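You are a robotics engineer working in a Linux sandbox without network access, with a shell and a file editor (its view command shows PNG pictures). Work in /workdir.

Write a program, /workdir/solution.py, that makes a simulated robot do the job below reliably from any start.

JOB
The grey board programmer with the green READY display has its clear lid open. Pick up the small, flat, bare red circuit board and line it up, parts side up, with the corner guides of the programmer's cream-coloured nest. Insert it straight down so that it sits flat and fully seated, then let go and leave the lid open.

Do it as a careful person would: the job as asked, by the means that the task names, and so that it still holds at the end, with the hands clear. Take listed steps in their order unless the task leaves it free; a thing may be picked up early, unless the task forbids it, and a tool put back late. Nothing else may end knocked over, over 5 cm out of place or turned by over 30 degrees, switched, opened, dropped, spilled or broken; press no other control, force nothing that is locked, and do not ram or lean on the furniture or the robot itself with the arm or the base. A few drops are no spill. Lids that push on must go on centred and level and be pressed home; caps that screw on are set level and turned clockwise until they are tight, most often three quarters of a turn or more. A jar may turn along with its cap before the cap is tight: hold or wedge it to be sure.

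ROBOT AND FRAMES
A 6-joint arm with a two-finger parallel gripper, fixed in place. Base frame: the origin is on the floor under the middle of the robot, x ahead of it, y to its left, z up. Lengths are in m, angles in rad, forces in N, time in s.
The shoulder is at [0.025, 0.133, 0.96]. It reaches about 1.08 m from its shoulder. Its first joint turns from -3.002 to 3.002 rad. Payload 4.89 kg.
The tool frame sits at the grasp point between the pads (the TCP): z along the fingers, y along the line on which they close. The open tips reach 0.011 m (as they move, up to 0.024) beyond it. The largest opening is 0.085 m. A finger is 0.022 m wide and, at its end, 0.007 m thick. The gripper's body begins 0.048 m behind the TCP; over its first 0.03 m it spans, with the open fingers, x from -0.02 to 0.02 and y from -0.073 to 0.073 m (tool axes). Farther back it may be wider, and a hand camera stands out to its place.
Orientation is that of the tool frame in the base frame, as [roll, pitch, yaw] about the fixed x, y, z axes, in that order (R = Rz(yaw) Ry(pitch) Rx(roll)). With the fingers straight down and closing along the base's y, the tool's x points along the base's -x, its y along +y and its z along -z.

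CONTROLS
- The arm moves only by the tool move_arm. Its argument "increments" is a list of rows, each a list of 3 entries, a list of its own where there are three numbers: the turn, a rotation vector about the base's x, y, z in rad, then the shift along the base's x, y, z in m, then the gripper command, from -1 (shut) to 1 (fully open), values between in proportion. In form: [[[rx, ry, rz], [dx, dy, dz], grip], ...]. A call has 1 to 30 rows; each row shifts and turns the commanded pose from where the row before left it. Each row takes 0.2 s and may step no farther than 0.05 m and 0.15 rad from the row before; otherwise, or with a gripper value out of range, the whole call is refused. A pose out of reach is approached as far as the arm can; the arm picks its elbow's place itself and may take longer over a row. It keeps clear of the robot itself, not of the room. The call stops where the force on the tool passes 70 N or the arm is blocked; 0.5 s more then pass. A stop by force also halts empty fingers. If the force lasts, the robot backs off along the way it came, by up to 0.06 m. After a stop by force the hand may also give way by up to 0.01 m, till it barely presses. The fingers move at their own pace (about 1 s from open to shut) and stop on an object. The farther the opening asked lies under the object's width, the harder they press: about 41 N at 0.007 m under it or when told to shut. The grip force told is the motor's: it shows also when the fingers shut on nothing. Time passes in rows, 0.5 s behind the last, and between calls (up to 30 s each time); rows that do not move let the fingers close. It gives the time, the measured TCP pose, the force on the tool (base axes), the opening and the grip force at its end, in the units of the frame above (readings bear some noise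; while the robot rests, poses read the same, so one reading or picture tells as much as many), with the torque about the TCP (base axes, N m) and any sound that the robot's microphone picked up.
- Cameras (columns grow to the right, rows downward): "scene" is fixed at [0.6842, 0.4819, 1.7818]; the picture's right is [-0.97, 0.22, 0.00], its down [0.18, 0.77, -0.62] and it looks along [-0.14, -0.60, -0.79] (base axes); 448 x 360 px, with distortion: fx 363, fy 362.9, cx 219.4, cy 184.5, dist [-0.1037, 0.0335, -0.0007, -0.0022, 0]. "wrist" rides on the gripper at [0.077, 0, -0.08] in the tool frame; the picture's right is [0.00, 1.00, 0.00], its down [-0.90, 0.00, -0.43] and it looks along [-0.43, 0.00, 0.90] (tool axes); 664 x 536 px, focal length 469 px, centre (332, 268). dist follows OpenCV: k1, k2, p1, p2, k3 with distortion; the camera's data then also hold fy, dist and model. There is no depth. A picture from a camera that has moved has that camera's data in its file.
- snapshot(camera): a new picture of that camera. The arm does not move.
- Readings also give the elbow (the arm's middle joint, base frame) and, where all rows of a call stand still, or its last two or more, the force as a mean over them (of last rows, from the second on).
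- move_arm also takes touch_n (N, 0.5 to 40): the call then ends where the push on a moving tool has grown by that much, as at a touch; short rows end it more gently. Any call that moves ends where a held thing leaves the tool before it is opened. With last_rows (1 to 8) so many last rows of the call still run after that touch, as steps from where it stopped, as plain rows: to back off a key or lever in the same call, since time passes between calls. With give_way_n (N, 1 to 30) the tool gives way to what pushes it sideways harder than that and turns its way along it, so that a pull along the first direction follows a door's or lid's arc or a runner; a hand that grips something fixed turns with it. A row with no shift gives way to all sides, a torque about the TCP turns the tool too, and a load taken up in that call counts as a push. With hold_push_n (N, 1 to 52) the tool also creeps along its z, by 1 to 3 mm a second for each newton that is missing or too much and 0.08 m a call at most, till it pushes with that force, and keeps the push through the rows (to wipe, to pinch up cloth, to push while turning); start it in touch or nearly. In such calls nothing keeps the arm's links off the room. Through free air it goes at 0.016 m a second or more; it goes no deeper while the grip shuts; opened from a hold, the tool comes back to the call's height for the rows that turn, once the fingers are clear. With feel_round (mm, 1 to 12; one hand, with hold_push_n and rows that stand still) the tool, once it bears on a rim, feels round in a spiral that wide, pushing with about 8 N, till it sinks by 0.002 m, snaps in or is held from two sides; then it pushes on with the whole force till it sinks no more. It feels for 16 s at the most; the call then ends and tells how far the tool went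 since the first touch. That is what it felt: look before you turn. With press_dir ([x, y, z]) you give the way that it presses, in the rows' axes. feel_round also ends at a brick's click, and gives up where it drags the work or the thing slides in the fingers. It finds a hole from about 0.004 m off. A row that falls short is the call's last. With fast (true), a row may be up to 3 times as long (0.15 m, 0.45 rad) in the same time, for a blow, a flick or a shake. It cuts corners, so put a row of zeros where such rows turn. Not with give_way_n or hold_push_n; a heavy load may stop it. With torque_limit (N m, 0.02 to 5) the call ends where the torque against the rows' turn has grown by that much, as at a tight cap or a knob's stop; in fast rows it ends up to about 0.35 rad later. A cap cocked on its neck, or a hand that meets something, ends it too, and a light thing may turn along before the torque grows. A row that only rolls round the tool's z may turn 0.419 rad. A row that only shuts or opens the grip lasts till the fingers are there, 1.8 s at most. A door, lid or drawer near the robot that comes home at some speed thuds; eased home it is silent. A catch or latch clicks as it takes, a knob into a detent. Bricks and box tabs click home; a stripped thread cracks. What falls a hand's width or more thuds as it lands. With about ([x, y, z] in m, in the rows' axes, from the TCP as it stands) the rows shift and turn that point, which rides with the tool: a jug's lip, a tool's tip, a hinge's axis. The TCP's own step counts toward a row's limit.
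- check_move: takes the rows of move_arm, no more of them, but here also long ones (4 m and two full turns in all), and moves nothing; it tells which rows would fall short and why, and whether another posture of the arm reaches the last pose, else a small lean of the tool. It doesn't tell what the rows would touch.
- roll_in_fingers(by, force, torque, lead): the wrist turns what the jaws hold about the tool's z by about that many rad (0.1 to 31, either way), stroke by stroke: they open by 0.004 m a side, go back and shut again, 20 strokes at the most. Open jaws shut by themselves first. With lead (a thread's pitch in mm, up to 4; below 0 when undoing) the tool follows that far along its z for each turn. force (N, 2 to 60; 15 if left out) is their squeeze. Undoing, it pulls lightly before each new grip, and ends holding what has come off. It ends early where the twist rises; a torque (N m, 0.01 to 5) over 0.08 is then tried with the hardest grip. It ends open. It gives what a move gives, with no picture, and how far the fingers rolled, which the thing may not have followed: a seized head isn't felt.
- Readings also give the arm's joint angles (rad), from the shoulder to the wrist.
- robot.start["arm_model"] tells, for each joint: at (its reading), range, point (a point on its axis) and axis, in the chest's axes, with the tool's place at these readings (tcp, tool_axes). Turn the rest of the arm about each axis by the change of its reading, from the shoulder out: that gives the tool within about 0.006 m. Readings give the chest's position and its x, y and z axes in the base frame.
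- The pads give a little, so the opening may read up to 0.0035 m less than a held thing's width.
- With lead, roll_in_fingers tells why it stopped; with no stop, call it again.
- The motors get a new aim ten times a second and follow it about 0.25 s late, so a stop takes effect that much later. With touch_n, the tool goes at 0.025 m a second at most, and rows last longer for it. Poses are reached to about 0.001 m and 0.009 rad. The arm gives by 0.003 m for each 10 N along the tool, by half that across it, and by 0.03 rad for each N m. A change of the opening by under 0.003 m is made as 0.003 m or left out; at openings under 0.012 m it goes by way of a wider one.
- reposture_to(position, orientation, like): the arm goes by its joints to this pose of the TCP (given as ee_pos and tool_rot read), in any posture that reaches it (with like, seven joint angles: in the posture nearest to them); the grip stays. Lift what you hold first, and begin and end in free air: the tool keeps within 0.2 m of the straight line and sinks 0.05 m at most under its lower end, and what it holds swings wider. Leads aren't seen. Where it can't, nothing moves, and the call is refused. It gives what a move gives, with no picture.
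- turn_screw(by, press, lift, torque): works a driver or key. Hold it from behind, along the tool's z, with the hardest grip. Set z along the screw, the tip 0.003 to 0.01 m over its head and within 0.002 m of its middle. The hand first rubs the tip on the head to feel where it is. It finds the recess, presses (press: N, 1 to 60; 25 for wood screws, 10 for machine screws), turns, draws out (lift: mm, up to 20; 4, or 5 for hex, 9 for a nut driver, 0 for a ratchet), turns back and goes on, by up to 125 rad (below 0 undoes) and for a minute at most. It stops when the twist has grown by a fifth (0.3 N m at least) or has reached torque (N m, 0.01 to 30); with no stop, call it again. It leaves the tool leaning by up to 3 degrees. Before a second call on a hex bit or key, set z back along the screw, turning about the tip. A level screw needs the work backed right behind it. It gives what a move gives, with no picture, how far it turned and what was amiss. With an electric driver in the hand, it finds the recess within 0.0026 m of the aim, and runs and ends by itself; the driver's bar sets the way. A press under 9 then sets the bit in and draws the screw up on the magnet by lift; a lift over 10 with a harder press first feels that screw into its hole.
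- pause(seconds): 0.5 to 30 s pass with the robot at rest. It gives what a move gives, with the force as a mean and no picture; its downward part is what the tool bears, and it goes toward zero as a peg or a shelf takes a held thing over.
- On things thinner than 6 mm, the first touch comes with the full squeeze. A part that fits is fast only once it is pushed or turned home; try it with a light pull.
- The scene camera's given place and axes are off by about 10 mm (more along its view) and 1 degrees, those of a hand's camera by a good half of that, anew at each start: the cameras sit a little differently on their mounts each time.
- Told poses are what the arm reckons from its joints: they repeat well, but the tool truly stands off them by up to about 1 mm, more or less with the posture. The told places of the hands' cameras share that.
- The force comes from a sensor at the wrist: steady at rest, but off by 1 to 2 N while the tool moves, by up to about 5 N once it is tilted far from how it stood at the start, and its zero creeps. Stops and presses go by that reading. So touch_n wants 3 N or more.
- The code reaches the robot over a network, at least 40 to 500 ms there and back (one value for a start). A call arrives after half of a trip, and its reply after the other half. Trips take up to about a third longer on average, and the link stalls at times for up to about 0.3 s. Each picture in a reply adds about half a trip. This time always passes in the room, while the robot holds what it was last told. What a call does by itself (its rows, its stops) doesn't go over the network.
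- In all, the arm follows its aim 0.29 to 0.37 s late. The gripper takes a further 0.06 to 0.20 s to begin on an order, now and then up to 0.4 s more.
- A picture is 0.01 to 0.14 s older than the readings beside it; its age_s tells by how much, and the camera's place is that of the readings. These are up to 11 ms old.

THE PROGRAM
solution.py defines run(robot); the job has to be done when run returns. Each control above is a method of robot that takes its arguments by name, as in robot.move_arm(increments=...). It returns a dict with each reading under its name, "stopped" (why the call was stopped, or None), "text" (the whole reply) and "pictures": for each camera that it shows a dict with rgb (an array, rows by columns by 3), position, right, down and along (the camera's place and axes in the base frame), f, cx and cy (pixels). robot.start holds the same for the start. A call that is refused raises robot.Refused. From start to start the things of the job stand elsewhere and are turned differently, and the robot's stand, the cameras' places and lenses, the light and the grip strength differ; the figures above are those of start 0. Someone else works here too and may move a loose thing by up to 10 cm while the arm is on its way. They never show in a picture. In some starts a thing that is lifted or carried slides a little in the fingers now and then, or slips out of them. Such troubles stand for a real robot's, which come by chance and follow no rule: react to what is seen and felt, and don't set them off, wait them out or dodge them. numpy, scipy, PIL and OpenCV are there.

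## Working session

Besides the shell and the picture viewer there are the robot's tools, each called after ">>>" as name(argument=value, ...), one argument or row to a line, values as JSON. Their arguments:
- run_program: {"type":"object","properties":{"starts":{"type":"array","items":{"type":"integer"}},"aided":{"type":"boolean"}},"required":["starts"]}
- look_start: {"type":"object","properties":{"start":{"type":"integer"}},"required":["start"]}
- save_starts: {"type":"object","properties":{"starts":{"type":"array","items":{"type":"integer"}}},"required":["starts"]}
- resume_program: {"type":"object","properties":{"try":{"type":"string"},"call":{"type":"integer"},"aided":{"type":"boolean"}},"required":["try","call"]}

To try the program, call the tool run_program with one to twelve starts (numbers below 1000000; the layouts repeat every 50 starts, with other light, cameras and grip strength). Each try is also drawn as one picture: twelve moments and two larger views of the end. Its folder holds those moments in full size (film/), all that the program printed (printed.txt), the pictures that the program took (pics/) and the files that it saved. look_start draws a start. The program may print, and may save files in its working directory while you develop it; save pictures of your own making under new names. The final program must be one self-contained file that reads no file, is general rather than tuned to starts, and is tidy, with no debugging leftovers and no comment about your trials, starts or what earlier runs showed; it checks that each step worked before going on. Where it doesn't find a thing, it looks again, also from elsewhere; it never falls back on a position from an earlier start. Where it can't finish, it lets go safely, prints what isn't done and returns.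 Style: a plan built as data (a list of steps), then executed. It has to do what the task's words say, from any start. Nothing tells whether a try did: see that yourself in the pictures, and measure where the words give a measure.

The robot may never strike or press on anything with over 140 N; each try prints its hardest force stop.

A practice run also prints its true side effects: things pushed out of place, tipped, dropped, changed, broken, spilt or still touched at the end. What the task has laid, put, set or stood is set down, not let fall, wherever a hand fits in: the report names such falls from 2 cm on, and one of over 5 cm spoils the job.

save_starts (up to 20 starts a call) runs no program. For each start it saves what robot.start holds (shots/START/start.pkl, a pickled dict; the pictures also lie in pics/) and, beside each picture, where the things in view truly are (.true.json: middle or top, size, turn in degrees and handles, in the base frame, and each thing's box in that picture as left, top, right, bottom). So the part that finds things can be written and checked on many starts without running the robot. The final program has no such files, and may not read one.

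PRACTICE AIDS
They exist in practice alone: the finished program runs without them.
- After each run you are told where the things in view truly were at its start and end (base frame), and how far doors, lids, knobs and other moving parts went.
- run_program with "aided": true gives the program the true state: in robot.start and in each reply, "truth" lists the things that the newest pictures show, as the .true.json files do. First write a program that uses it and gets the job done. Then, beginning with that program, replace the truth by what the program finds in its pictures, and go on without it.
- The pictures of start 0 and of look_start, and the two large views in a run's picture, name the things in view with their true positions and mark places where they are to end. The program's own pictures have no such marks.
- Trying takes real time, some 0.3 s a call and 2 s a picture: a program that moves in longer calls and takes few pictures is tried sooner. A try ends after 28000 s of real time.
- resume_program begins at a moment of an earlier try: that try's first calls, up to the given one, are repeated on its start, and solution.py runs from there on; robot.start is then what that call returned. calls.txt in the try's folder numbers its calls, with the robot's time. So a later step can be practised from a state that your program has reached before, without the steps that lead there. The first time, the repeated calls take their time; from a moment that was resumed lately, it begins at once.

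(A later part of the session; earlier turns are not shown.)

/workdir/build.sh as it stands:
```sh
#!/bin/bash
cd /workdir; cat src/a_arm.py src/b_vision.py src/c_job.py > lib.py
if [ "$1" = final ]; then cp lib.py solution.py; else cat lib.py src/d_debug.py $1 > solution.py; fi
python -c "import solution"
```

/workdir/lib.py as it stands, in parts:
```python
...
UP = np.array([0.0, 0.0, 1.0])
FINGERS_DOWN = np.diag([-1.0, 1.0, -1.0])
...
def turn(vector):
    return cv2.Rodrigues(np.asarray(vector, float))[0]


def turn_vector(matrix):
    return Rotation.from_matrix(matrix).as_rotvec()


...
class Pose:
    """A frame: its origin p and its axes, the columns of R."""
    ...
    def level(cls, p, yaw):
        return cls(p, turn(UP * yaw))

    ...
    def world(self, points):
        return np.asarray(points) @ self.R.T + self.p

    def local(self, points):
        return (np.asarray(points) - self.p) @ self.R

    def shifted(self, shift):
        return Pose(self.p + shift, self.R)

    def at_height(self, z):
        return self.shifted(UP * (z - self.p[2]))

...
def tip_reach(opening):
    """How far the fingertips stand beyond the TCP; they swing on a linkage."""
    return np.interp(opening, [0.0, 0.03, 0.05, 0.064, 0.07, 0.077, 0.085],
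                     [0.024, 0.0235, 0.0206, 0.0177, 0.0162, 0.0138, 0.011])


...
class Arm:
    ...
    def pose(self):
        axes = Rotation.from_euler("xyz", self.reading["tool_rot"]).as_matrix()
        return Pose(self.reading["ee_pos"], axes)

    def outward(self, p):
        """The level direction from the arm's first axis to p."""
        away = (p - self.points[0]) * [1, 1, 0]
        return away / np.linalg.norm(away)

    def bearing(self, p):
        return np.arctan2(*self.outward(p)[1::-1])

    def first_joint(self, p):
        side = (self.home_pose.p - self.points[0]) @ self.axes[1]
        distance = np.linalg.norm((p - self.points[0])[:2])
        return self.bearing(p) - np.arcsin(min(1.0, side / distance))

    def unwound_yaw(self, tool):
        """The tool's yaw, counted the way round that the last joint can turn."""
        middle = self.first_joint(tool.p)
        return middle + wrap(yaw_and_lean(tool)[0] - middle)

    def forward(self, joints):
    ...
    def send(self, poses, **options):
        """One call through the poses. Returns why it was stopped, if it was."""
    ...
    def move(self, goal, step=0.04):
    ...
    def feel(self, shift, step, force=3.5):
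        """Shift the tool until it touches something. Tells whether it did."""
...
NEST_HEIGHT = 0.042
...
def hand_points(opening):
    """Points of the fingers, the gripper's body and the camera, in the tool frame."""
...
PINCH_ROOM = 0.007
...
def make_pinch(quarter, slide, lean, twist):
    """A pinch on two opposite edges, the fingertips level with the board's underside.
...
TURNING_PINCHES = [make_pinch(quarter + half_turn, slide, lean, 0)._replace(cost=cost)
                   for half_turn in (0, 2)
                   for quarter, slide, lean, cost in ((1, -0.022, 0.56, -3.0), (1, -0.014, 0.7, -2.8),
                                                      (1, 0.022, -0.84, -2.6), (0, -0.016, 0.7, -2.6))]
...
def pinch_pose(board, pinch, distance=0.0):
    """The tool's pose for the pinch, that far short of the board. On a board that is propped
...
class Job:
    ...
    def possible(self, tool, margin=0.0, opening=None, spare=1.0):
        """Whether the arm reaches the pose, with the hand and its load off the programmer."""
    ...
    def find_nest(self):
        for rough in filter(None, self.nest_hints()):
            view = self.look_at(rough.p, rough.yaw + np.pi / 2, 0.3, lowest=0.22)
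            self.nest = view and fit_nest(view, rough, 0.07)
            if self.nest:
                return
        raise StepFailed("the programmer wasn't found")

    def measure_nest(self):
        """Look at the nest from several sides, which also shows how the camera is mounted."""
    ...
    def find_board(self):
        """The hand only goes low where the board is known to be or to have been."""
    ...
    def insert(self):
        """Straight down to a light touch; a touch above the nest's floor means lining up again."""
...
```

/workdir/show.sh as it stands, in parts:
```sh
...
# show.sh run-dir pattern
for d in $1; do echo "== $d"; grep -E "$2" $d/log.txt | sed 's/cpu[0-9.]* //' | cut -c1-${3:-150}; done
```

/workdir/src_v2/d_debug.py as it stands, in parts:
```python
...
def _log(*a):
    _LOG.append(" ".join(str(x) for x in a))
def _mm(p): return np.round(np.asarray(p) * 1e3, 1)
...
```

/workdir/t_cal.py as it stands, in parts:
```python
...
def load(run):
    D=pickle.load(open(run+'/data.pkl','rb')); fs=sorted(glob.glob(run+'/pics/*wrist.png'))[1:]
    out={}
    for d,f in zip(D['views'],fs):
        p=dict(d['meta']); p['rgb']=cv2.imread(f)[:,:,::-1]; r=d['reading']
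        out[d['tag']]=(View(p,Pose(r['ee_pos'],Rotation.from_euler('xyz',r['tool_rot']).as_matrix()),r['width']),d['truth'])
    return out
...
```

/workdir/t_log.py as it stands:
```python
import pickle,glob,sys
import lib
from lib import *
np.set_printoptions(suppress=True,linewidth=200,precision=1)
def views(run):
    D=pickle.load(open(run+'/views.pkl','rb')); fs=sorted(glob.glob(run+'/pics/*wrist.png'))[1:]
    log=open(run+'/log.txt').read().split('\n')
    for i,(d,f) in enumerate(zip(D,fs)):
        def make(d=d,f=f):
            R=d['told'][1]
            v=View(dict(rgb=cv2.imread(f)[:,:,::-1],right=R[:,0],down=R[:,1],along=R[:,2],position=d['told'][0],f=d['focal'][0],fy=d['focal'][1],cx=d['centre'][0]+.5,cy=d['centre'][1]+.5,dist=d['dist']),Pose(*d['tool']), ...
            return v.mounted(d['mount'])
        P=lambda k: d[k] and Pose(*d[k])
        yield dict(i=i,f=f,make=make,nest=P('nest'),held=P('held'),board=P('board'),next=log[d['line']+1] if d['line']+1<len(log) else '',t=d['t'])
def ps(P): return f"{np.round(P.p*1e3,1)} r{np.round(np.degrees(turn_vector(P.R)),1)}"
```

View /tmp/t.png

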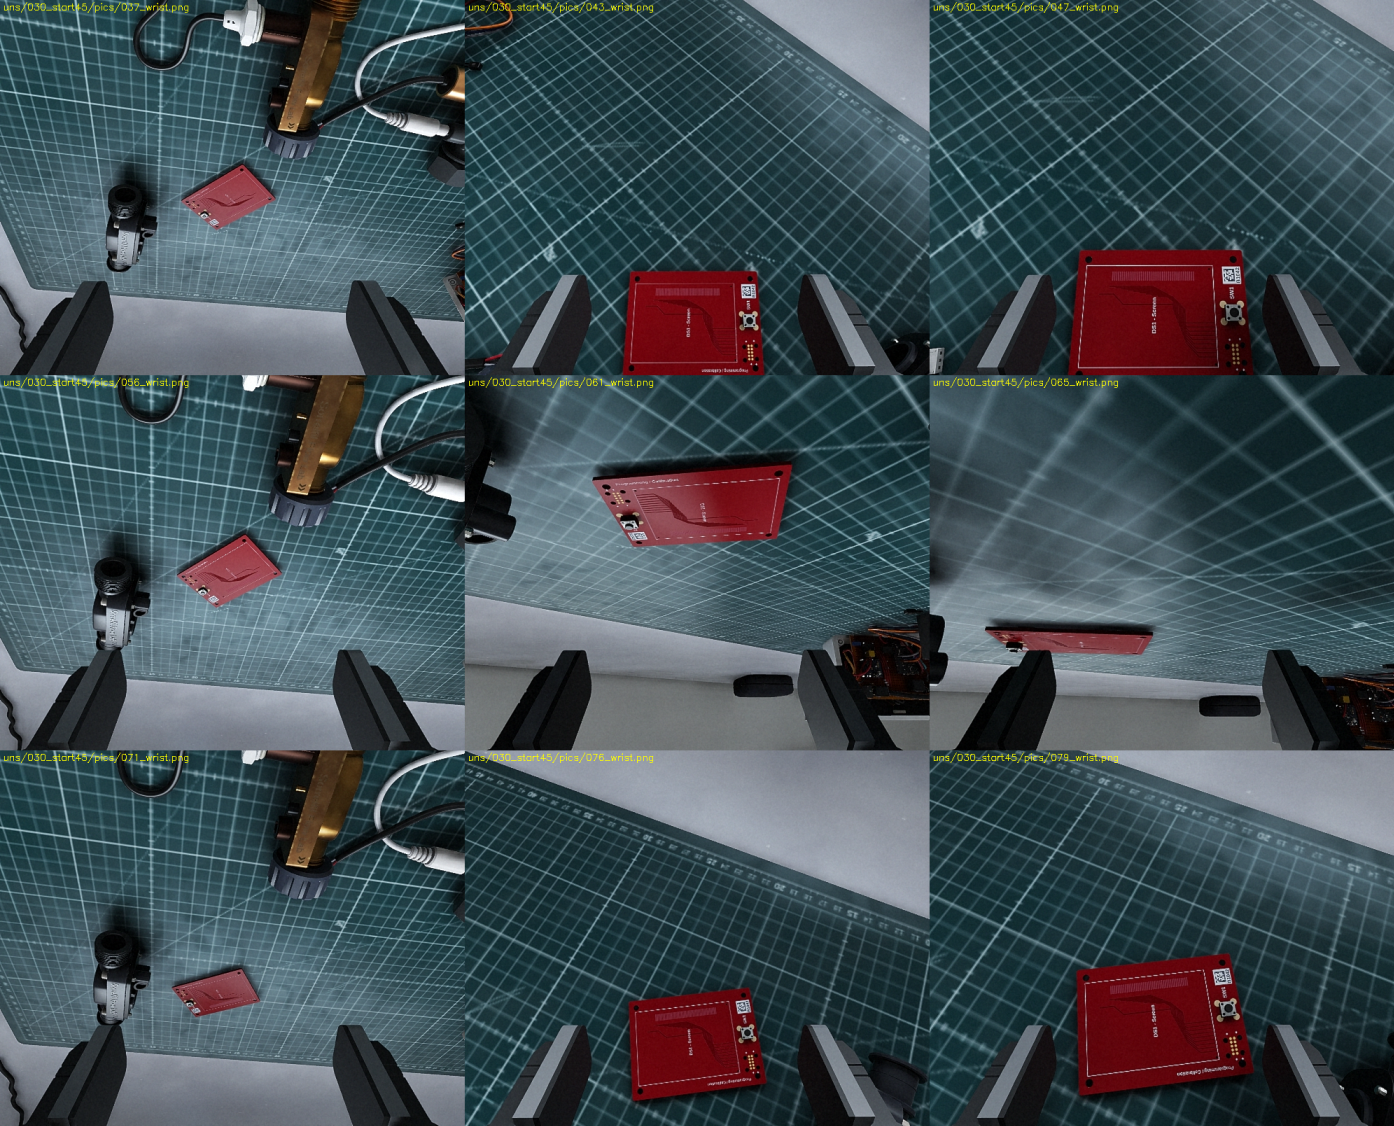

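>>> run_program(
  starts=[45],
  aided=true,
)

```text
start 45: the program ran to its end; ended at 120 s after 69 calls; force stops 0; side effects: none; picture: runs/031_start45/film.png
truly, at the start (base frame, m): circuit board middle [1.057, 0.163, 0.906], turned 137.0 degrees; programmer's nest top [0.747, -0.2, 0.942], turned -90.0 degrees; flash button middle [0.677, -0.243, 0.943], slid to -0.0 (shut 0.0, open 0.002); hand pump plunger middle [0.766, -0.36, 1.022], slid to -0.0 (shut 0.0, open 0.035); red vent tap middle [0.722, -0.442, 0.953], turned to 90.0 degrees (shut 0.0, open 90.0)
truly, at the end (base frame, m): circuit board middle [1.137, 0.197, 0.906], turned 110.0 degrees; programmer's nest top [0.747, -0.2, 0.942], turned -90.0 degrees; ribbed union nut middle [0.97, 0.194, 0.922], turned to -0.0 degrees (shut 0.0, open 360.0); pressure sensor plug middle [0.975, 0.215, 0.905], turned 146.0 degrees; machined brass turbine body middle [0.926, 0.182, 0.921], turned 0.0 degrees; white pressure sensor middle [0.903, 0.151, 0.922], turned 0.0 degrees; black sensor lead middle [0.939, 0.25, 0.91]; four-core sensor lead middle [0.918, 0.105, 0.908]; white temperature probe middle [0.953, 0.29, 0.914], turned -2.0 degrees; grey printed turbine body middle [1.101, 0.078, 0.921], turned -91.0 degrees; brass pressure sensor middle [0.92, 0.302, 0.915], turned -2.0 degrees; grey union nut middle [0.981, 0.33, 0.918], turned to 0.0 degrees (shut 0.0, open 360.0); grey sensor manifold middle [0.939, 0.327, 0.918], turned -2.0 degrees; four-pin plug middle [0.867, 0.102, 0.905], turned 20.0 degrees; cutting mat middle [0.948, 0.398, 0.901], turned -90.0 degrees; white probe lead middle [0.795, 0.285, 0.905]
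truly, parts that move: flash button slides from 0 (shut) to 2 (open) mm: -0 at the start, -0 to -0 on the way, -0 at the end; hand pump plunger slides from 0 (shut) to 35 (open) mm: -0 at the start, -0 to -0 on the way, -0 at the end; red vent tap turns from 0 (shut) to 90 (open) degrees: 90 at the start, 90 to 90 on the way, 90 at the end; programmer lid turns from 0 (shut) to 105 (open) degrees: 105 at the start, 105 to 105 on the way, 105 at the end; ribbed union nut turns from 0 (shut) to 360 (open) degrees: -0 at the start, -0 to -0 on the way, -0 at the end; grey union nut turns from 0 (shut) to 360 (open) degrees: 0 at the start, 0 to 0 on the way, 0 at the end; board test button slides from 0 (shut) to 0 (open) mm: -0 at the start, -0 to -0 on the way, -0 at the end
pinch the board: a finger came down on something
pinch the board: the board isn't where it was
pinch the board: the fingers can't get at the board
pinch the board: the fingers can't get at the board
pinch the board: the fingers can't get at the board
Not done: pinch the board, check the grip, carry the board to the programmer, carry it over the nest, line it up with the guides, insert it, let go, check that it is seated, withdraw the hand
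```

```bash
cd /workdir && sed 's/cpu[0-9.]* //' runs/031_start45/log.txt | cut -c1-200 | tail -n +9
```

```text
23s measure_nest [ 748.1 -200.5  941.8] r[ -0.  -0. -90.] mount [ -0.2 -10.1  -2.5] [-0.   0.5  0. ]
   pic 7
   pic 8
29s find_board up [-363.2  311.4  -39.3] r[   0.2   -0.1 -133.1] nest [ 748.1 -200.5] true [1.057, 0.163, 0.906] 137.0 0
29s choose_pinch q/slide/lean (0, 0, -0.84, 0) way 3
   pic 9
42s follow_board [1057.7  162.7  903.3] yaw 136.7 tilt 0.0 true [1.057, 0.163, 0.906] 137.0 0
   feel [ -0.   -0.1 -45. ] touched False went [ -0.1   0.  -45. ] z 0.9326
   pic 10
46s follow_board [1057.5  162.9  903.7] yaw 136.7 tilt 0.0 true [1.057, 0.163, 0.906] 137.0 0
   feel [ -0.   -0.  -15.4] touched True went [-0.1  0.5 -9. ] z 0.9239
50s pinch_board FAILED a finger came down on something | tool [1054.6  161.3  923.9] w 0.0771
51s let_go 
   pic 11
58s find_board up [-363.1  310.9  -39. ] r[   0.2   -0.1 -133.1] nest [ 748.1 -200.5] true [1.057, 0.163, 0.906] 137.0 0
58s choose_pinch q/slide/lean (2, 0, 0.7, -0.12) way 3
   pic 12
67s follow_board [1058.4  163.   903.5] yaw 136.9 tilt 0.0 true [1.057, 0.163, 0.906] 137.0 0
   feel [  0.   -0.2 -45. ] touched False went [  0.1  -0.3 -44.1] z 0.9337
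   pic 13
70s follow_board FAILED the board isn't where it was | tool [1057.8  161.6  933.7] w 0.0771
70s pinch_board FAILED the board isn't where it was | tool [1057.8  161.6  933.7] w 0.0771
72s let_go 
   pic 14
   pic 15
77s find_board up [-397.8  392.   -38.9] r[   0.     0.2 -159.5] nest [ 748.1 -200.5] true [1.137, 0.197, 0.906] 110.0 0
77s choose_pinch FAILED the fingers can't get at the board | tool [1010.8  177.2 1041.7] w 0.0771
77s pinch_board FAILED the fingers can't get at the board | tool [1010.8  177.2 1041.7] w 0.0771
77s let_go 
   pic 16
92s find_board up [-397.7  392.   -39.2] r[  -0.     0.1 -159.5] nest [ 748.1 -200.5] true [1.137, 0.197, 0.906] 110.0 0
92s choose_pinch FAILED the fingers can't get at the board | tool [1011.5  177.1 1042. ] w 0.0771
92s pinch_board FAILED the fingers can't get at the board | tool [1011.5  177.1 1042. ] w 0.0771
92s let_go 
   pic 17
120s find_board up [-397.7  392.   -39.2] r[  -0.     0.2 -159.5] nest [ 748.1 -200.5] true [1.137, 0.197, 0.906] 110.0 0
120s choose_pinch FAILED the fingers can't get at the board | tool [1010.9  176.8 1042.2] w 0.0771
120s pinch_board FAILED the fingers can't get at the board | tool [1010.9  176.8 1042.2] w 0.0771
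120s let_go 
```

```bash
cd /workdir && cat > t_touch.py <<'EOF'
import glob,re,ast,collections
from lib import *
rows=collections.defaultdict(list)
for f in sorted(glob.glob('runs/0[1-9]*/log.txt')):
    L=[l for l in open(f).read().split('\n') if not l.startswith('   pic')]
    for i,l in enumerate(L):
        m=re.search(r'choose_pinch.* q/slide/lean (\(.*\)|turning \d)',l)
        if not m: continue
        blk=[]
        for k in L[i+1:]:
            blk.append(k)
            if 'pinch_board' in k: break
        fb=[k for k in blk if 'follow_board' in k and 'FAILED' not in k]; fe=[k for k in blk if 'feel' in k]
        if len(fb)<2 or len(fe)<2: continue
        mm=re.search(r'\[\s*([-\d.]+)\s+([-\d.]+)\s+([-\d.]+)\s*\] yaw ([-\d.]+) tilt ([\d.]+)',fb[1])
        if float(mm[5])>2.5: continue
        if m[1].startswith('turn'):
            p=TURNING_PINCHES[int(m[1][-1])]; lean=[.56,.7,-.84,.7][int(m[1][-1])%4]
        else:
            q,sl,lean,tw=ast.literal_eval(m[1]); p=make_pinch(q,sl/1e3,lean,tw)
        bz=float(mm[3]); z=float(fe[1].split('z ')[-1])*1e3
        swing=tip_reach(p.span)-tip_reach(p.span+PINCH_ROOM)
        rows[(lean,p.span)].append((round(z-bz-p.tool.p[2]*1e3+swing*1e3,1),'T' if 'True' in fe[1] else 'n','FAIL' if 'FAILED' in blk[-1] else '',f[5:-8],round(float(mm[1]))))
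for k in sorted(rows):
    r=rows[k]
    if len(r)>8: print(k,len(r),np.percentile([x[0] for x in r],[0,10,50,90,100]),[x for x in r if x[2]])
    else: print(k,r)
EOF
python t_touch.py | cut -c1-330
```

```text
(-0.84, 0.07) [(np.float64(3.6), 'T', 'FAIL', '031_start45', 1058)]
(-0.42, 0.07) [(np.float64(0.6), 'T', '', '017_start11', 644), (np.float64(-0.7), 'T', '', '018_start74', 1007)]
(-0.14, 0.07) [(np.float64(-1.0), 'T', '', '021_start100', 958), (np.float64(-0.1), 'T', '', '021_start112', 751)]
(0.0, 0.051) 14 [-1.3  -1.17 -0.1   0.4   0.5 ] []
(0.0, 0.07) 89 [-3.5 -1.4 -0.5  0.4  2.5] [(np.float64(2.5), 'T', 'FAIL', '019_start127', 737)]
(0.14, 0.07) [(np.float64(-2.3), 'n', '', '018_start65', 968)]
(0.28, 0.051) [(np.float64(0.3), 'T', '', '018_start79', 1005), (np.float64(-1.4), 'T', '', '019_start72', 1013)]
(0.56, 0.051) 14 [-2.9  -2.52 -1.   -0.16  0.9 ] []
(0.7, 0.051) [(np.float64(-0.9), 'n', '', '019_start127', 1089), (np.float64(-2.4), 'n', '', '021_start100', 798)]
```

```bash
cd /workdir && cat src/e_probe.py; cat > src/e_probe.py <<'EOF'

# practice only: touch heights on the bare bench
def _run(robot):
    job = Job(robot); arm = job.arm
    job.find_nest(); job.measure_nest()
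    arm.opening = 0.077
    spot = job.nest.world([-0.14, -0.135, -NEST_HEIGHT]); spot[2] = 0.9
    for yaw, leans in ((-np.pi / 2 + np.pi, (0, -0.42, -0.84, -0.98, -1.12)), (-np.pi / 2, (0.42, 0.7, 0.84))):
        for lean in leans:
            R = turn(UP * yaw) @ turn([0, -lean, 0]) @ FINGERS_DOWN
            low = np.array([0.011 * np.sign(lean), 0, tip_reach(0.077)])
            tool = Pose(spot - R @ low, R)
            _log("lean", lean, "body toward", -R[:, 2], "cam", _mm((tool @ job.eye).p - spot))
            try:
                arm.move(arm.aim.at_height(1.0)); arm.move(tool.at_height(1.0)); arm.move(tool.shifted(UP * 0.03))
                f0 = robot.pause(seconds=0.5)
                arm.feel(-UP * 0.02, 0.002); arm.feel(-UP * 0.018, 0.001)
                _log("   over model", _mm(arm.pose.p - tool.p)[2])
                arm.move(arm.aim.shifted(-UP * 0.001))
                f1 = robot.pause(seconds=0.5)
                _log("   dF", np.array(f1["wrist_force"]) - f0["wrist_force"], "dT", (np.array(f1["torque"]) - f0["torque"]) * 1e3)
            except StepFailed as e:
                _log("   failed", e)
EOF
./build.sh src/e_probe.py
```

```text
def run(robot):
    print(robot.start["text"][:900])
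    print(robot.check_move(increments=[[[0,0,0],[0,0,-0.02],0.0]]*2))
    r = robot.move_arm(increments=[[[0,0,0],[0,0,-0.01],0.0]]*3)
    print(r["stopped"], r["text"][:900])
    print(robot.check_move(increments=[[[0,0,0],[0,0,0.02],0.0]]*2))
    print(robot.check_move(increments=[[[0,0,0],[0.6,0,0.02],0.0]]*1))
```

>>> run_program(
  starts=[45],
  aided=true,
)

```text
start 45: the program ran to its end; ended at 132 s after 89 calls; force stops 0; side effects: none; picture: runs/032_start45/film.png
truly, at the start (base frame, m): circuit board middle [1.057, 0.163, 0.906], turned 137.0 degrees; programmer's nest top [0.747, -0.2, 0.942], turned -90.0 degrees; flash button middle [0.677, -0.243, 0.943], slid to -0.0 (shut 0.0, open 0.002); hand pump plunger middle [0.766, -0.36, 1.022], slid to -0.0 (shut 0.0, open 0.035); red vent tap middle [0.722, -0.442, 0.953], turned to 90.0 degrees (shut 0.0, open 90.0)
truly, at the end (base frame, m): circuit board middle [1.057, 0.163, 0.906], turned 137.0 degrees; programmer's nest top [0.747, -0.2, 0.942], turned -90.0 degrees; display lens middle [0.73, 0.02, 0.904], turned -90.0 degrees; board programmer middle [0.735, -0.2, 0.927], turned -90.0 degrees; programmer lid middle [0.82, -0.2, 1.008], turned to 105.0 degrees (shut 0.0, open 105.0); four-pin plug middle [0.867, 0.102, 0.905], turned 20.0 degrees; four-core sensor lead middle [0.918, 0.105, 0.908]; hand pump plunger middle [0.766, -0.36, 1.022], slid to -0.0 (shut 0.0, open 0.035); white pressure sensor middle [0.903, 0.151, 0.922], turned 0.0 degrees; air proof tester middle [0.73, -0.4, 0.942], turned -90.0 degrees; probe lead plug middle [0.77, 0.271, 0.905], turned 76.0 degrees; antistatic tray middle [0.93, -0.265, 0.906], turned -90.0 degrees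; white probe lead middle [0.795, 0.285, 0.905]; machined brass turbine body middle [0.926, 0.182, 0.921], turned 0.0 degrees; red vent tap middle [0.722, -0.442, 0.953], turned to 90.0 degrees (shut 0.0, open 90.0); ribbed union nut middle [0.97, 0.194, 0.922], turned to -0.0 degrees (shut 0.0, open 360.0)
truly, parts that move: flash button slides from 0 (shut) to 2 (open) mm: -0 at the start, -0 to -0 on the way, -0 at the end; hand pump plunger slides from 0 (shut) to 35 (open) mm: -0 at the start, -0 to -0 on the way, -0 at the end; red vent tap turns from 0 (shut) to 90 (open) degrees: 90 at the start, 90 to 90 on the way, 90 at the end; programmer lid turns from 0 (shut) to 105 (open) degrees: 105 at the start, 105 to 105 on the way, 105 at the end; ribbed union nut turns from 0 (shut) to 360 (open) degrees: -0 at the start, -0 to -0 on the way, -0 at the end
```

```bash
cd /workdir && grep -vE "pic|feel \[ -0.  -0. -20" runs/032_start45/log.txt | cut -c1-160
```

```text
4s find_nest cpu1.4 
23s measure_nest cpu0.7 [ 748.2 -200.6  942.2] r[  0.   0. -90.] mount [ 0.2 -9.6 -2.5] [ 0.1  0.3 -0. ]
lean 0 body toward [-0. -0.  1.] cam [  0.2 -76.7  92.1]
   RESYNC [0.6146, -0.0601, 0.9436]
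   feel [ -0.  -0. -18.] touched True went [ 0.1  0.2 -6.7] z 0.9168
   over model 3.0
   RESYNC [0.6143, -0.0601, 0.917]
   dF [-0.2 -0.4  3.6] dT [ 40. -60. -40.]
lean -0.42 body toward [0.  0.4 0.9] cam [  0.2 -42.5 119.9]
   RESYNC [0.6146, -0.0641, 0.9468]
   feel [ -0.  -0. -18.] touched True went [ 0.2 -0.1 -9.3] z 0.9175
   over model 0.4
   RESYNC [0.6143, -0.0639, 0.9174]
   dF [ 0.9 -0.4  2.8] dT [ 50. 150. -10.]
lean -0.84 body toward [0.  0.7 0.7] cam [  0.2  10.  126.8]
   RESYNC [0.6145, -0.0573, 0.9474]
   feel [ -0.  -0. -18.] touched True went [-0.1 -0.1 -8.9] z 0.9180
   over model 0.6
   RESYNC [0.6146, -0.0573, 0.9179]
   dF [-0.6 -1.   2.3] dT [-30. -80.  20.]
lean -0.98 body toward [0.  0.8 0.6] cam [  0.2  27.6 124.1]
   RESYNC [0.6142, -0.0548, 0.9464]
   feel [ -0.  -0. -18.] touched True went [-0.2 -0.3 -9.1] z 0.9173
   over model 0.5
   RESYNC [0.6143, -0.0549, 0.9173]
   dF [-0.2  0.4  2.8] dT [-60.  10.  10.]
lean -1.12 body toward [0.  0.9 0.4] cam [  0.2  44.7 119.1]
   RESYNC [0.6141, -0.0524, 0.9457]
   feel [ -0.  -0. -18.] touched True went [ 0.2  0.  -9.3] z 0.9163
   over model 0.4
   RESYNC [0.6144, -0.0525, 0.9163]
   dF [-0.5 -0.2  3.2] dT [20. 10. 30.]
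lean 0.42 body toward [-0.   0.4  0.9] cam [-0.2 97.5 57.3]
   RESYNC [0.6144, -0.0643, 0.9468]
   feel [ -0.  -0. -18.] touched True went [ 0.  -0.2 -9. ] z 0.9174
   over model 0.3
   RESYNC [0.6142, -0.0646, 0.9174]
   dF [ 0.2 -0.6  2. ] dT [30. 60. 20.]
lean 0.7 body toward [-0.   0.6  0.8] cam [ -0.2 109.6  28.1]
   RESYNC [0.6139, -0.0595, 0.9473]
   feel [ -0.  -0. -18.] touched True went [ 0.3  0.1 -9.7] z 0.9180
   over model 0.4
   RESYNC [0.6149, -0.0596, 0.918]
   dF [-0.6 -0.4  2.2] dT [-80. -50.  40.]
lean 0.84 body toward [-0.   0.7  0.7] cam [ -0.2 112.4  12.6]
   RESYNC [0.6144, -0.057, 0.9477]
   feel [ -0.  -0. -18.] touched True went [ 0.   0.1 -9.9] z 0.9177
   over model 0.3
   RESYNC [0.6145, -0.057, 0.9177]
   dF [-0.1 -0.3  3.1] dT [40. 50. 30.]
```

```bash
cd /workdir && cat > /tmp/reach.py <<'EOF'
import sys; sys.path.insert(0,'/workdir')
from t_replay import *
import glob
for lay in (0,11,27):
    S=pickle.load(open(f'/workdir/shots/{lay}/start.pkl','rb'))
    class R: start=S
    j=Job(R); a=j.arm
    print(lay,'axis',a.points[0],'shoulder',a.points[1])
    for lean in (0,0.28,0.56,0.84,0.98,1.12,1.26):
        out=[]
        for spare in (1,0.3):
          for yaw,l in ((np.pi,-lean),(0,lean)):
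            best=None
            for r in np.arange(0.8,1.25,0.005):
                Rm=turn(UP*yaw)@turn([0,-l,0])@FINGERS_DOWN
                tool=Pose(np.array([r,0.15,0.905])-Rm@[0.011*np.sign(l),0,0.024],Rm)
                if j.possible(tool,spare=spare): best=r
            out.append(best and round(float(np.hypot(best-a.points[0][0],0.15-a.points[0][1])),3))
        print('  lean',lean,out)
for lay in range(30):
    T=json.load(open(glob.glob(f'/workdir/shots/{lay}/pics/*scene.true.json')[0])) 
    T=T if isinstance(T,list) else T.get('things',T)
    for t in T:
        if t['name']=='circuit board' and np.hypot(*t['centre'][:2])>0.97: print(lay,t['centre'],t['yaw'],round(np.hypot(*t['centre'][:2]),3))
EOF
python /tmp/reach.py
cat > src/e_probe.py <<'EOF'

# practice only: does pressing on the board drag it?
def _run(robot):
    job = Job(robot); arm = job.arm
    job.find_nest(); job.measure_nest(); job.find_board()
    for lean, opening in ((-0.7, 0.0), (-0.3, 0.0), (-0.7, 0.03)):
        arm.opening = opening
        b = job.board; yaw = arm.bearing(b.p) + np.pi
        R = turn(UP * yaw) @ turn([0, -lean, 0]) @ FINGERS_DOWN
        tool = Pose(b.p + UP * 0.0016 - R @ [0.011 * np.sign(lean), 0, tip_reach(opening)], R)
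        arm.move(arm.aim.at_height(1.08)); arm.move(tool.at_height(1.08)); arm.move(tool.shifted(UP * 0.015))
        arm.feel(-UP * 0.02, 0.001)
        way = -arm.outward(b.p) * 0.02
        s = arm.send([arm.aim.shifted(way * (k + 1) / 10) for k in range(10)], hold_push_n=6, press_dir=[0, 0, -1])
        _log("drag", s, arm.reading["wrist_force"], _mm(arm.pose.p - tool.p), arm.reading["text"][:300].replace("\n", "|"))
        arm.aim = arm.pose
        arm.move(arm.aim.shifted(UP * 0.04)); arm.opening = 0.08
        job.find_board()
        _log("moved", _mm(job.board.p - b.p), np.degrees(job.board.yaw - b.yaw))
EOF
./build.sh src/e_probe.py
```

```text
0 axis [ 0.06 -0.    0.96] shoulder [0.02 0.13 0.96]
  lean 0 [None, 0.893, None, 0.898]
  lean 0.28 [None, 0.957, None, 0.962]
  lean 0.56 [None, 1.026, None, 1.031]
  lean 0.84 [None, 1.071, None, 1.076]
  lean 0.98 [None, None, None, None]
  lean 1.12 [None, None, None, None]
  lean 1.26 [None, None, None, None]
11 axis [ 0.06 -0.    0.96] shoulder [0.2  0.   0.96]
  lean 0 [None, 0.893, None, 0.898]
  lean 0.28 [None, 0.957, None, 0.962]
  lean 0.56 [None, 1.026, None, 1.031]
  lean 0.84 [None, 1.07, None, 1.075]
  lean 0.98 [None, None, None, None]
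  lean 1.12 [None, None, None, None]
  lean 1.26 [None, None, None, None]
27 axis [ 0.06 -0.    0.96] shoulder [0.01 0.13 0.96]
  lean 0 [None, 0.893, None, 0.898]
  lean 0.28 [None, 0.957, None, 0.962]
  lean 0.56 [None, 1.026, None, 1.031]
  lean 0.84 [None, 1.071, None, 1.076]
  lean 0.98 [None, None, None, None]
  lean 1.12 [None, None, None, None]
  lean 1.26 [None, None, None, None]
11 [0.645, -0.75, 0.906] 86.0 0.989
19 [0.972, 0.024, 0.906] 66.0 0.972
22 [1.011, 0.034, 0.906] 175.0 1.012
24 [1.007, -0.009, 0.906] 48.0 1.007
27 [1.086, 0.022, 0.906] 174.0 1.086
29 [1.004, -0.04, 0.906] 153.0 1.005
```

>>> run_program(
  starts=[49],
  aided=true,
)

```text
start 49: the program ran to its end; ended at 113 s after 67 calls; force stops 0; side effects: none; picture: runs/033_start49/film.png
truly, at the start (base frame, m): circuit board middle [0.891, -0.045, 0.906], turned -57.0 degrees; programmer's nest top [0.797, -0.25, 0.942], turned -90.0 degrees
truly, at the end (base frame, m): circuit board middle [0.886, -0.044, 0.906], turned -55.0 degrees; programmer's nest top [0.797, -0.25, 0.942], turned -90.0 degrees; board test button middle [0.87, -0.021, 0.911], slid to -0.0 (shut 0.0, open 0.0); display lens middle [0.78, -0.03, 0.904], turned -90.0 degrees; four-pin plug middle [0.917, 0.051, 0.905], turned 20.0 degrees; programmer lid middle [0.87, -0.25, 1.008], turned to 105.0 degrees (shut 0.0, open 105.0); four-core sensor lead middle [0.968, 0.055, 0.908]; white pressure sensor middle [0.953, 0.101, 0.922], turned 0.0 degrees; machined brass turbine body middle [0.976, 0.132, 0.921], turned 0.0 degrees; board programmer middle [0.785, -0.25, 0.927], turned -90.0 degrees; ribbed union nut middle [1.02, 0.144, 0.922], turned to -0.0 degrees (shut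 0.0, open 360.0); flash button middle [0.727, -0.293, 0.943], slid to -0.0 (shut 0.0, open 0.002); black sensor lead middle [0.989, 0.199, 0.91]; white probe lead middle [0.846, 0.235, 0.905]; grey printed turbine body middle [1.151, 0.028, 0.921], turned -91.0 degrees; antistatic tray middle [0.98, -0.315, 0.906], turned -90.0 degrees
truly, parts that move: programmer lid turns from 0 (shut) to 105 (open) degrees: 105 at the start, 105 to 105 on the way, 105 at the end; flash button slides from 0 (shut) to 2 (open) mm: -0 at the start, -0 to -0 on the way, -0 at the end; hand pump plunger slides from 0 (shut) to 35 (open) mm: -0 at the start, -0 to -0 on the way, -0 at the end; red vent tap turns from 0 (shut) to 90 (open) degrees: 90 at the start, 90 to 90 on the way, 90 at the end; ribbed union nut turns from 0 (shut) to 360 (open) degrees: -0 at the start, -0 to -0 on the way, -0 at the end; board test button slides from 0 (shut) to 0 (open) mm: -0 at the start, -0 to -0 on the way, -0 at the end
```

```bash
cd /workdir && grep -vE "pic" runs/033_start49/log.txt | cut -c1-420
```

```text
5s find_nest cpu1.7 
25s measure_nest cpu1.0 [ 798.2 -250.7  943.3] r[  0.    0.  -89.9] mount [-4.7 -0.9  1.6] [-0.5 -0.1 -0.3]
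30s find_board cpu0.4 up [-205.1   94.6  -39.8] r[ 0.  -0.1 32.9] nest [ 798.2 -250.7] true [0.891, -0.045, 0.906] -57.0 0
   feel [ -0.  -0. -20.] touched True went [  0.1   0.  -12.2] z 0.9337
drag  [1.2, -0.9, 5.6] [-20.8  -0.6   3. ] t: 47.1|ee_pos: [0.8645, -0.0456, 0.9335]|tool_rot: [3.133, -0.705, -0.045]|wrist_force: [1.2, -0.9, 5.6]|torque: [0.01, -0.21, 0.05]|width: 0.0|grip_force: 27.2|joint angles: [-0.265, 0.641, 0.0, 1.613, 2.948, 1.436, 2.974]|elbow: [0.3071, -0.0599, 1.301]|joints allow a turn about the tool's z of: 
58s find_board cpu0.4 up [-205.2   94.1  -39.4] r[-0.  -0.1 33. ] nest [ 798.2 -250.7] true [0.891, -0.045, 0.906] -57.0 0
moved [-0.5  0.1  0.4] 0.11876012494818007
   feel [ -0.  -0. -20.] touched True went [ -0.1  -0.3 -10.3] z 0.9344
drag  [2.4, -0.1, 4.9] [-18.6   1.6   2.8] t: 73.8|ee_pos: [0.8767, -0.0439, 0.9344]|tool_rot: [-3.141, -0.295, -0.059]|wrist_force: [2.4, -0.1, 4.9]|torque: [-0.03, -0.09, 0.01]|width: 0.0|grip_force: 27.1|joint angles: [-0.234, 0.705, 0.0, 1.248, 2.244, 1.52, 2.974]|elbow: [0.3299, -0.057, 1.2831]|joints allow a turn about the tool's z of:
   RESYNC [0.8512, -0.0444, 1.0877]
86s find_board cpu0.2 up [-204.9   94.   -39.5] r[ 0.1 -0.1 33.1] nest [ 798.2 -250.7] true [0.89, -0.045, 0.906] -57.0 0
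moved [-0.1 -0.2 -0.1] 0.13481916129052807
   feel [ -0.  -0. -20.] touched True went [  0.1   0.  -12.3] z 0.9336
drag  [1.3, -0.5, 5.2] [-18.4   0.3   2.8] t: 102.6|ee_pos: [0.8666, -0.0449, 0.9332]|tool_rot: [3.138, -0.703, -0.051]|wrist_force: [1.3, -0.5, 5.2]|torque: [-0.04, -0.24, 0.0]|width: 0.0302|grip_force: 0.1|joint angles: [-0.262, 0.644, 0.0, 1.606, 2.943, 1.438, 2.979]|elbow: [0.3079, -0.059, 1.2999]|joints allow a turn about the tool's z o
113s find_board cpu0.3 up [-205.8   89.8  -39.4] r[-0.  -0.  34.7] nest [ 798.2 -250.7] true [0.886, -0.044, 0.906] -55.0 0
moved [-4.2  0.8  0.1] 1.5374835062572878
```

```bash
cd /workdir && cat > /tmp/reach2.py <<'EOF'
import sys; sys.path.insert(0,'/workdir')
from t_replay import *
j=Job(R); a=j.arm
print(np.round(a.limits,3).tolist())
# what limits the lean at full stretch
def solve(tool):
    first=a.first_joint(tool.p); joints=np.array([first,0.6,1.0,1.6,np.pi/2,first-a.unwound_yaw(tool)])
    for _ in range(60):
        at,points,axes=a.forward(joints); e=np.r_[tool.p-at.p,turn_vector(tool.R@at.R.T)]
        if np.linalg.norm(e)<2e-4: return joints,points
        J=np.vstack([np.cross(axes,at.p-points).T,axes.T]); s=np.linalg.solve(J.T@J+1e-5*np.eye(6),J.T@e); joints=joints+s*min(1,0.3/np.abs(s).max())
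    return None,None
for lean in (0.7,0.84,0.98,1.12):
  for dy in (0.0,0.4,-0.4,0.8,-0.8):
    best=None
    for r in np.arange(0.9,1.25,0.005):
        Rm=turn(UP*(np.pi+dy))@turn([0,lean,0])@FINGERS_DOWN
        tool=Pose(np.array([0.06+r,0.0,0.903])-Rm@[-0.011,0,0.016],Rm)
        q,p=solve(tool)
        if q is not None and q[2]>a.limits[2,0]+0.2: best=r,q,p
    if best: print(lean,dy,round(best[0],3),np.round(best[1],2),'wrist z',np.round(best[2][3:5,2]-0.9,3))
EOF
python /tmp/reach2.py
```

```text
[[-2.967, 2.967], [-1.658, 1.955], [0.035, 2.862], [-1.152, 4.765], [-2.967, 2.967], [-3.054, 3.054]]
0.7 0.0 1.05 [-0.15  1.34  0.27  2.3   1.47  3.03] wrist z [0.14 0.14]
0.7 0.4 1.04 [-0.22  1.33  0.27  2.2   1.19  2.64] wrist z [0.15 0.15]
0.7 -0.4 1.035 [-0.08  1.33  0.29  2.29  1.77 -2.89] wrist z [0.14 0.14]
0.7 0.8 1.005 [-0.27  1.28  0.31  1.98  0.97  2.19] wrist z [0.17 0.17]
0.7 -0.8 1.0 [-0.02  1.31  0.31  2.15  2.04 -2.5 ] wrist z [0.16 0.16]
0.84 0.0 1.07 [-0.15  1.38  0.27  2.48  1.46  3.04] wrist z [0.11 0.11]
0.84 0.4 1.06 [-0.23  1.38  0.25  2.37  1.12  2.69] wrist z [0.12 0.12]
0.84 -0.4 1.055 [-0.07  1.39  0.25  2.45  1.81 -2.92] wrist z [0.11 0.11]
0.84 0.8 1.025 [-0.29  1.36  0.24  2.08  0.85  2.23] wrist z [0.14 0.14]
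0.84 -0.8 1.015 [-0.    1.37  0.26  2.29  2.13 -2.54] wrist z [0.12 0.12]
0.98 0.0 1.085 [-0.15  1.44  0.25  2.66  1.44  3.06] wrist z [0.07 0.07]
0.98 0.4 1.07 [-0.24  1.41  0.3   2.58  1.05  2.75] wrist z [0.08 0.08]
0.98 -0.4 1.065 [-0.06  1.42  0.27  2.65  1.85 -2.95] wrist z [0.07 0.07]
0.98 0.8 1.035 [-0.31  1.4   0.26  2.24  0.73  2.29] wrist z [0.1 0.1]
0.98 -0.8 1.02 [ 0.02  1.4   0.3   2.49  2.22 -2.61] wrist z [0.08 0.08]
1.12 0.0 1.09 [-0.16  1.47  0.28  2.86  1.43  3.07] wrist z [0.04 0.04]
1.12 0.4 1.075 [-0.26  1.45  0.3   2.77  0.99  2.82] wrist z [0.04 0.04]
1.12 -0.4 1.07 [-0.05  1.47  0.27  2.84  1.88 -2.99] wrist z [0.04 0.04]
1.12 0.8 1.035 [-0.33  1.42  0.33  2.46  0.62  2.39] wrist z [0.06 0.06]
1.12 -0.8 1.02 [ 0.03  1.45  0.29  2.69  2.3  -2.69] wrist z [0.04 0.04]
```

>>> save_starts(
  starts=[45,30,34,38],
)

```text
shots/45: start.pkl, pics/000_scene.true.json, pics/000_wrist.true.json
shots/30: start.pkl, pics/000_scene.true.json, pics/000_wrist.true.json
shots/34: start.pkl, pics/000_scene.true.json, pics/000_wrist.true.json
shots/38: start.pkl, pics/000_scene.true.json, pics/000_wrist.true.json
```

```bash
cd /workdir && ls shots/45 shots/45/pics && python - <<'EOF'
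import json,glob,numpy as np
T=json.load(open(glob.glob('shots/45/pics/*scene.true.json')[0]))
T=T if isinstance(T,list) else T.get('things',T)
for t in T:
    c=t.get('centre') or t.get('top')
    if c and np.hypot(c[0]-1.05,c[1]-0.16)<0.25: print(t['name'],c,t.get('size'),t.get('yaw'))
EOF
```

```text
shots/45:
pics
start.pkl

shots/45/pics:
000_scene.json
000_scene.png
000_scene.true.json
000_wrist.json
000_wrist.png
000_wrist.true.json
circuit board [1.057, 0.163, 0.906] [0.07, 0.051, 0.007] 137.0
```

```bash
cd /workdir && cat > src/e_probe.py <<'EOF'

# practice only: record the things round the board
def _run(robot):
    job = Job(robot)
    job.find_nest(); job.measure_nest(); job.find_board()
    pickle.dump(_T, open("things.pkl", "wb"))
EOF
./build.sh src/e_probe.py
```

```text
(no output)
```

>>> run_program(
  starts=[45],
  aided=true,
)

```text
start 45: the program ran to its end; ended at 29 s after 31 calls; force stops 0; side effects: none; picture: runs/035_start45/film.png
truly, at the start (base frame, m): circuit board middle [1.057, 0.163, 0.906], turned 137.0 degrees; programmer's nest top [0.747, -0.2, 0.942], turned -90.0 degrees; flash button middle [0.677, -0.243, 0.943], slid to -0.0 (shut 0.0, open 0.002); hand pump plunger middle [0.766, -0.36, 1.022], slid to -0.0 (shut 0.0, open 0.035); red vent tap middle [0.722, -0.442, 0.953], turned to 90.0 degrees (shut 0.0, open 90.0)
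truly, at the end (base frame, m): circuit board middle [1.057, 0.163, 0.906], turned 137.0 degrees; programmer's nest top [0.747, -0.2, 0.942], turned -90.0 degrees; ribbed union nut middle [0.97, 0.194, 0.922], turned to -0.0 degrees (shut 0.0, open 360.0); machined brass turbine body middle [0.926, 0.182, 0.921], turned 0.0 degrees; white pressure sensor middle [0.903, 0.151, 0.922], turned 0.0 degrees; four-core sensor lead middle [0.918, 0.105, 0.908]; pressure sensor plug middle [0.975, 0.215, 0.905], turned 146.0 degrees; black sensor lead middle [0.939, 0.25, 0.91]; four-pin plug middle [0.867, 0.102, 0.905], turned 20.0 degrees; white temperature probe middle [0.953, 0.29, 0.914], turned -2.0 degrees; grey printed turbine body middle [1.101, 0.078, 0.921], turned -91.0 degrees; brass pressure sensor middle [0.92, 0.302, 0.915], turned -2.0 degrees; grey union nut middle [0.981, 0.33, 0.918], turned to 0.0 degrees (shut 0.0, open 360.0); grey sensor manifold middle [0.939, 0.327, 0.918], turned -2.0 degrees; white probe lead middle [0.795, 0.285, 0.905]; probe lead plug middle [0.77, 0.271, 0.905], turned 76.0 degrees
truly, parts that move: flash button slides from 0 (shut) to 2 (open) mm: -0 at the start, -0 to -0 on the way, -0 at the end; hand pump plunger slides from 0 (shut) to 35 (open) mm: -0 at the start, -0 to -0 on the way, -0 at the end; red vent tap turns from 0 (shut) to 90 (open) degrees: 90 at the start, 90 to 90 on the way, 90 at the end; programmer lid turns from 0 (shut) to 105 (open) degrees: 105 at the start, 105 to 105 on the way, 105 at the end; ribbed union nut turns from 0 (shut) to 360 (open) degrees: -0 at the start, -0 to -0 on the way, -0 at the end; grey union nut turns from 0 (shut) to 360 (open) degrees: 0 at the start, 0 to 0 on the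 way, 0 at the end
```

```bash
cd /workdir && cat > /tmp/th.py <<'EOF'
import sys; sys.path.insert(0,'/workdir')
from t_log import *
T=pickle.load(open('runs/034_start45/things.pkl','rb'))
B=Pose.level([1.057,0.163,0.903],np.radians(137))
B2=Pose.level([1.121,0.161,0.903],np.radians(121))
near=[t for t in T.values() if 'centre' in t and np.hypot(t['centre'][0]-1.05,t['centre'][1]-0.16)<0.22 and 'size' in t]
for t in near: print(t['name'],t['centre'],t['size'],t.get('yaw'))
for b,args in ((B,(0,0,-0.84,0)),(B,(2,0,0.7,-0.12)),(B2,(0,-0.012,-0.84,-0.12))):
    p=make_pinch(*args); tool=pinch_pose(b,p); P=tool.world(hand_points(0.077))
    for t in near:
        if t['name'] in('circuit board','board test button','cutting mat') or t.get('yaw') is None: continue
        q=np.abs(Pose.level(t['centre'],np.radians(t['yaw'])).local(P))-np.array(t['size'])/2
        d=np.linalg.norm(np.maximum(q,0),axis=1)+np.minimum(q.max(1),0); i=d.argmin()
        if d[i]<0.012: print(args,t['name'],round(d[i]*1e3,1),'tool pt',hand_points(0.077)[i]*1e3,'h',round(P[i,2]*1e3-903))
EOF
python /tmp/th.py
```

```text
Traceback (most recent call last):
  File "/tmp/th.py", line 3, in <module>
    T=pickle.load(open('runs/034_start45/things.pkl','rb'))
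                  ~~~~^^^^^^^^^^^^^^^^^^^^^^^^^^^^^^^^^^^^
FileNotFoundError: [Errno 2] No such file or directory: 'runs/034_start45/things.pkl'
```

```bash
cd /workdir && sed -i 's/034_start45/035_start45/' /tmp/th.py && python /tmp/th.py
```

```text
circuit board [1.057, 0.163, 0.906] [0.07, 0.051, 0.007] 137.0
four-pin plug [0.867, 0.102, 0.905] [0.004, 0.011, 0.027] 20.0
white pressure sensor [0.903, 0.151, 0.922] [0.024, 0.023, 0.03] 0.0
machined brass turbine body [0.926, 0.182, 0.921] [0.1, 0.037, 0.049] 0.0
pressure sensor plug [0.975, 0.215, 0.905] [0.004, 0.009, 0.02] 146.0
brass pressure sensor [0.92, 0.302, 0.915] [0.021, 0.022, 0.031] -2.0
white temperature probe [0.953, 0.29, 0.914] [0.013, 0.013, 0.058] -2.0
grey sensor manifold [0.939, 0.327, 0.918] [0.092, 0.03, 0.037] -2.0
grey printed turbine body [1.101, 0.078, 0.921] [0.036, 0.044, 0.1] -91.0
(0, 0, -0.84, 0) machined brass turbine body -6.4 tool pt [-20. -73. -48.] h 36
(0, 0, -0.84, 0) grey printed turbine body -6.7 tool pt [  6.7  73.  -48. ] h 56
(2, 0, 0.7, -0.12) machined brass turbine body 0.8 tool pt [ 20.  73. -48.] h 43
(2, 0, 0.7, -0.12) grey printed turbine body -3.6 tool pt [ -6.7 -73.  -48. ] h 60
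(0, -0.012, -0.84, -0.12) grey printed turbine body -12.7 tool pt [-20.  73. -63.] h 46
```

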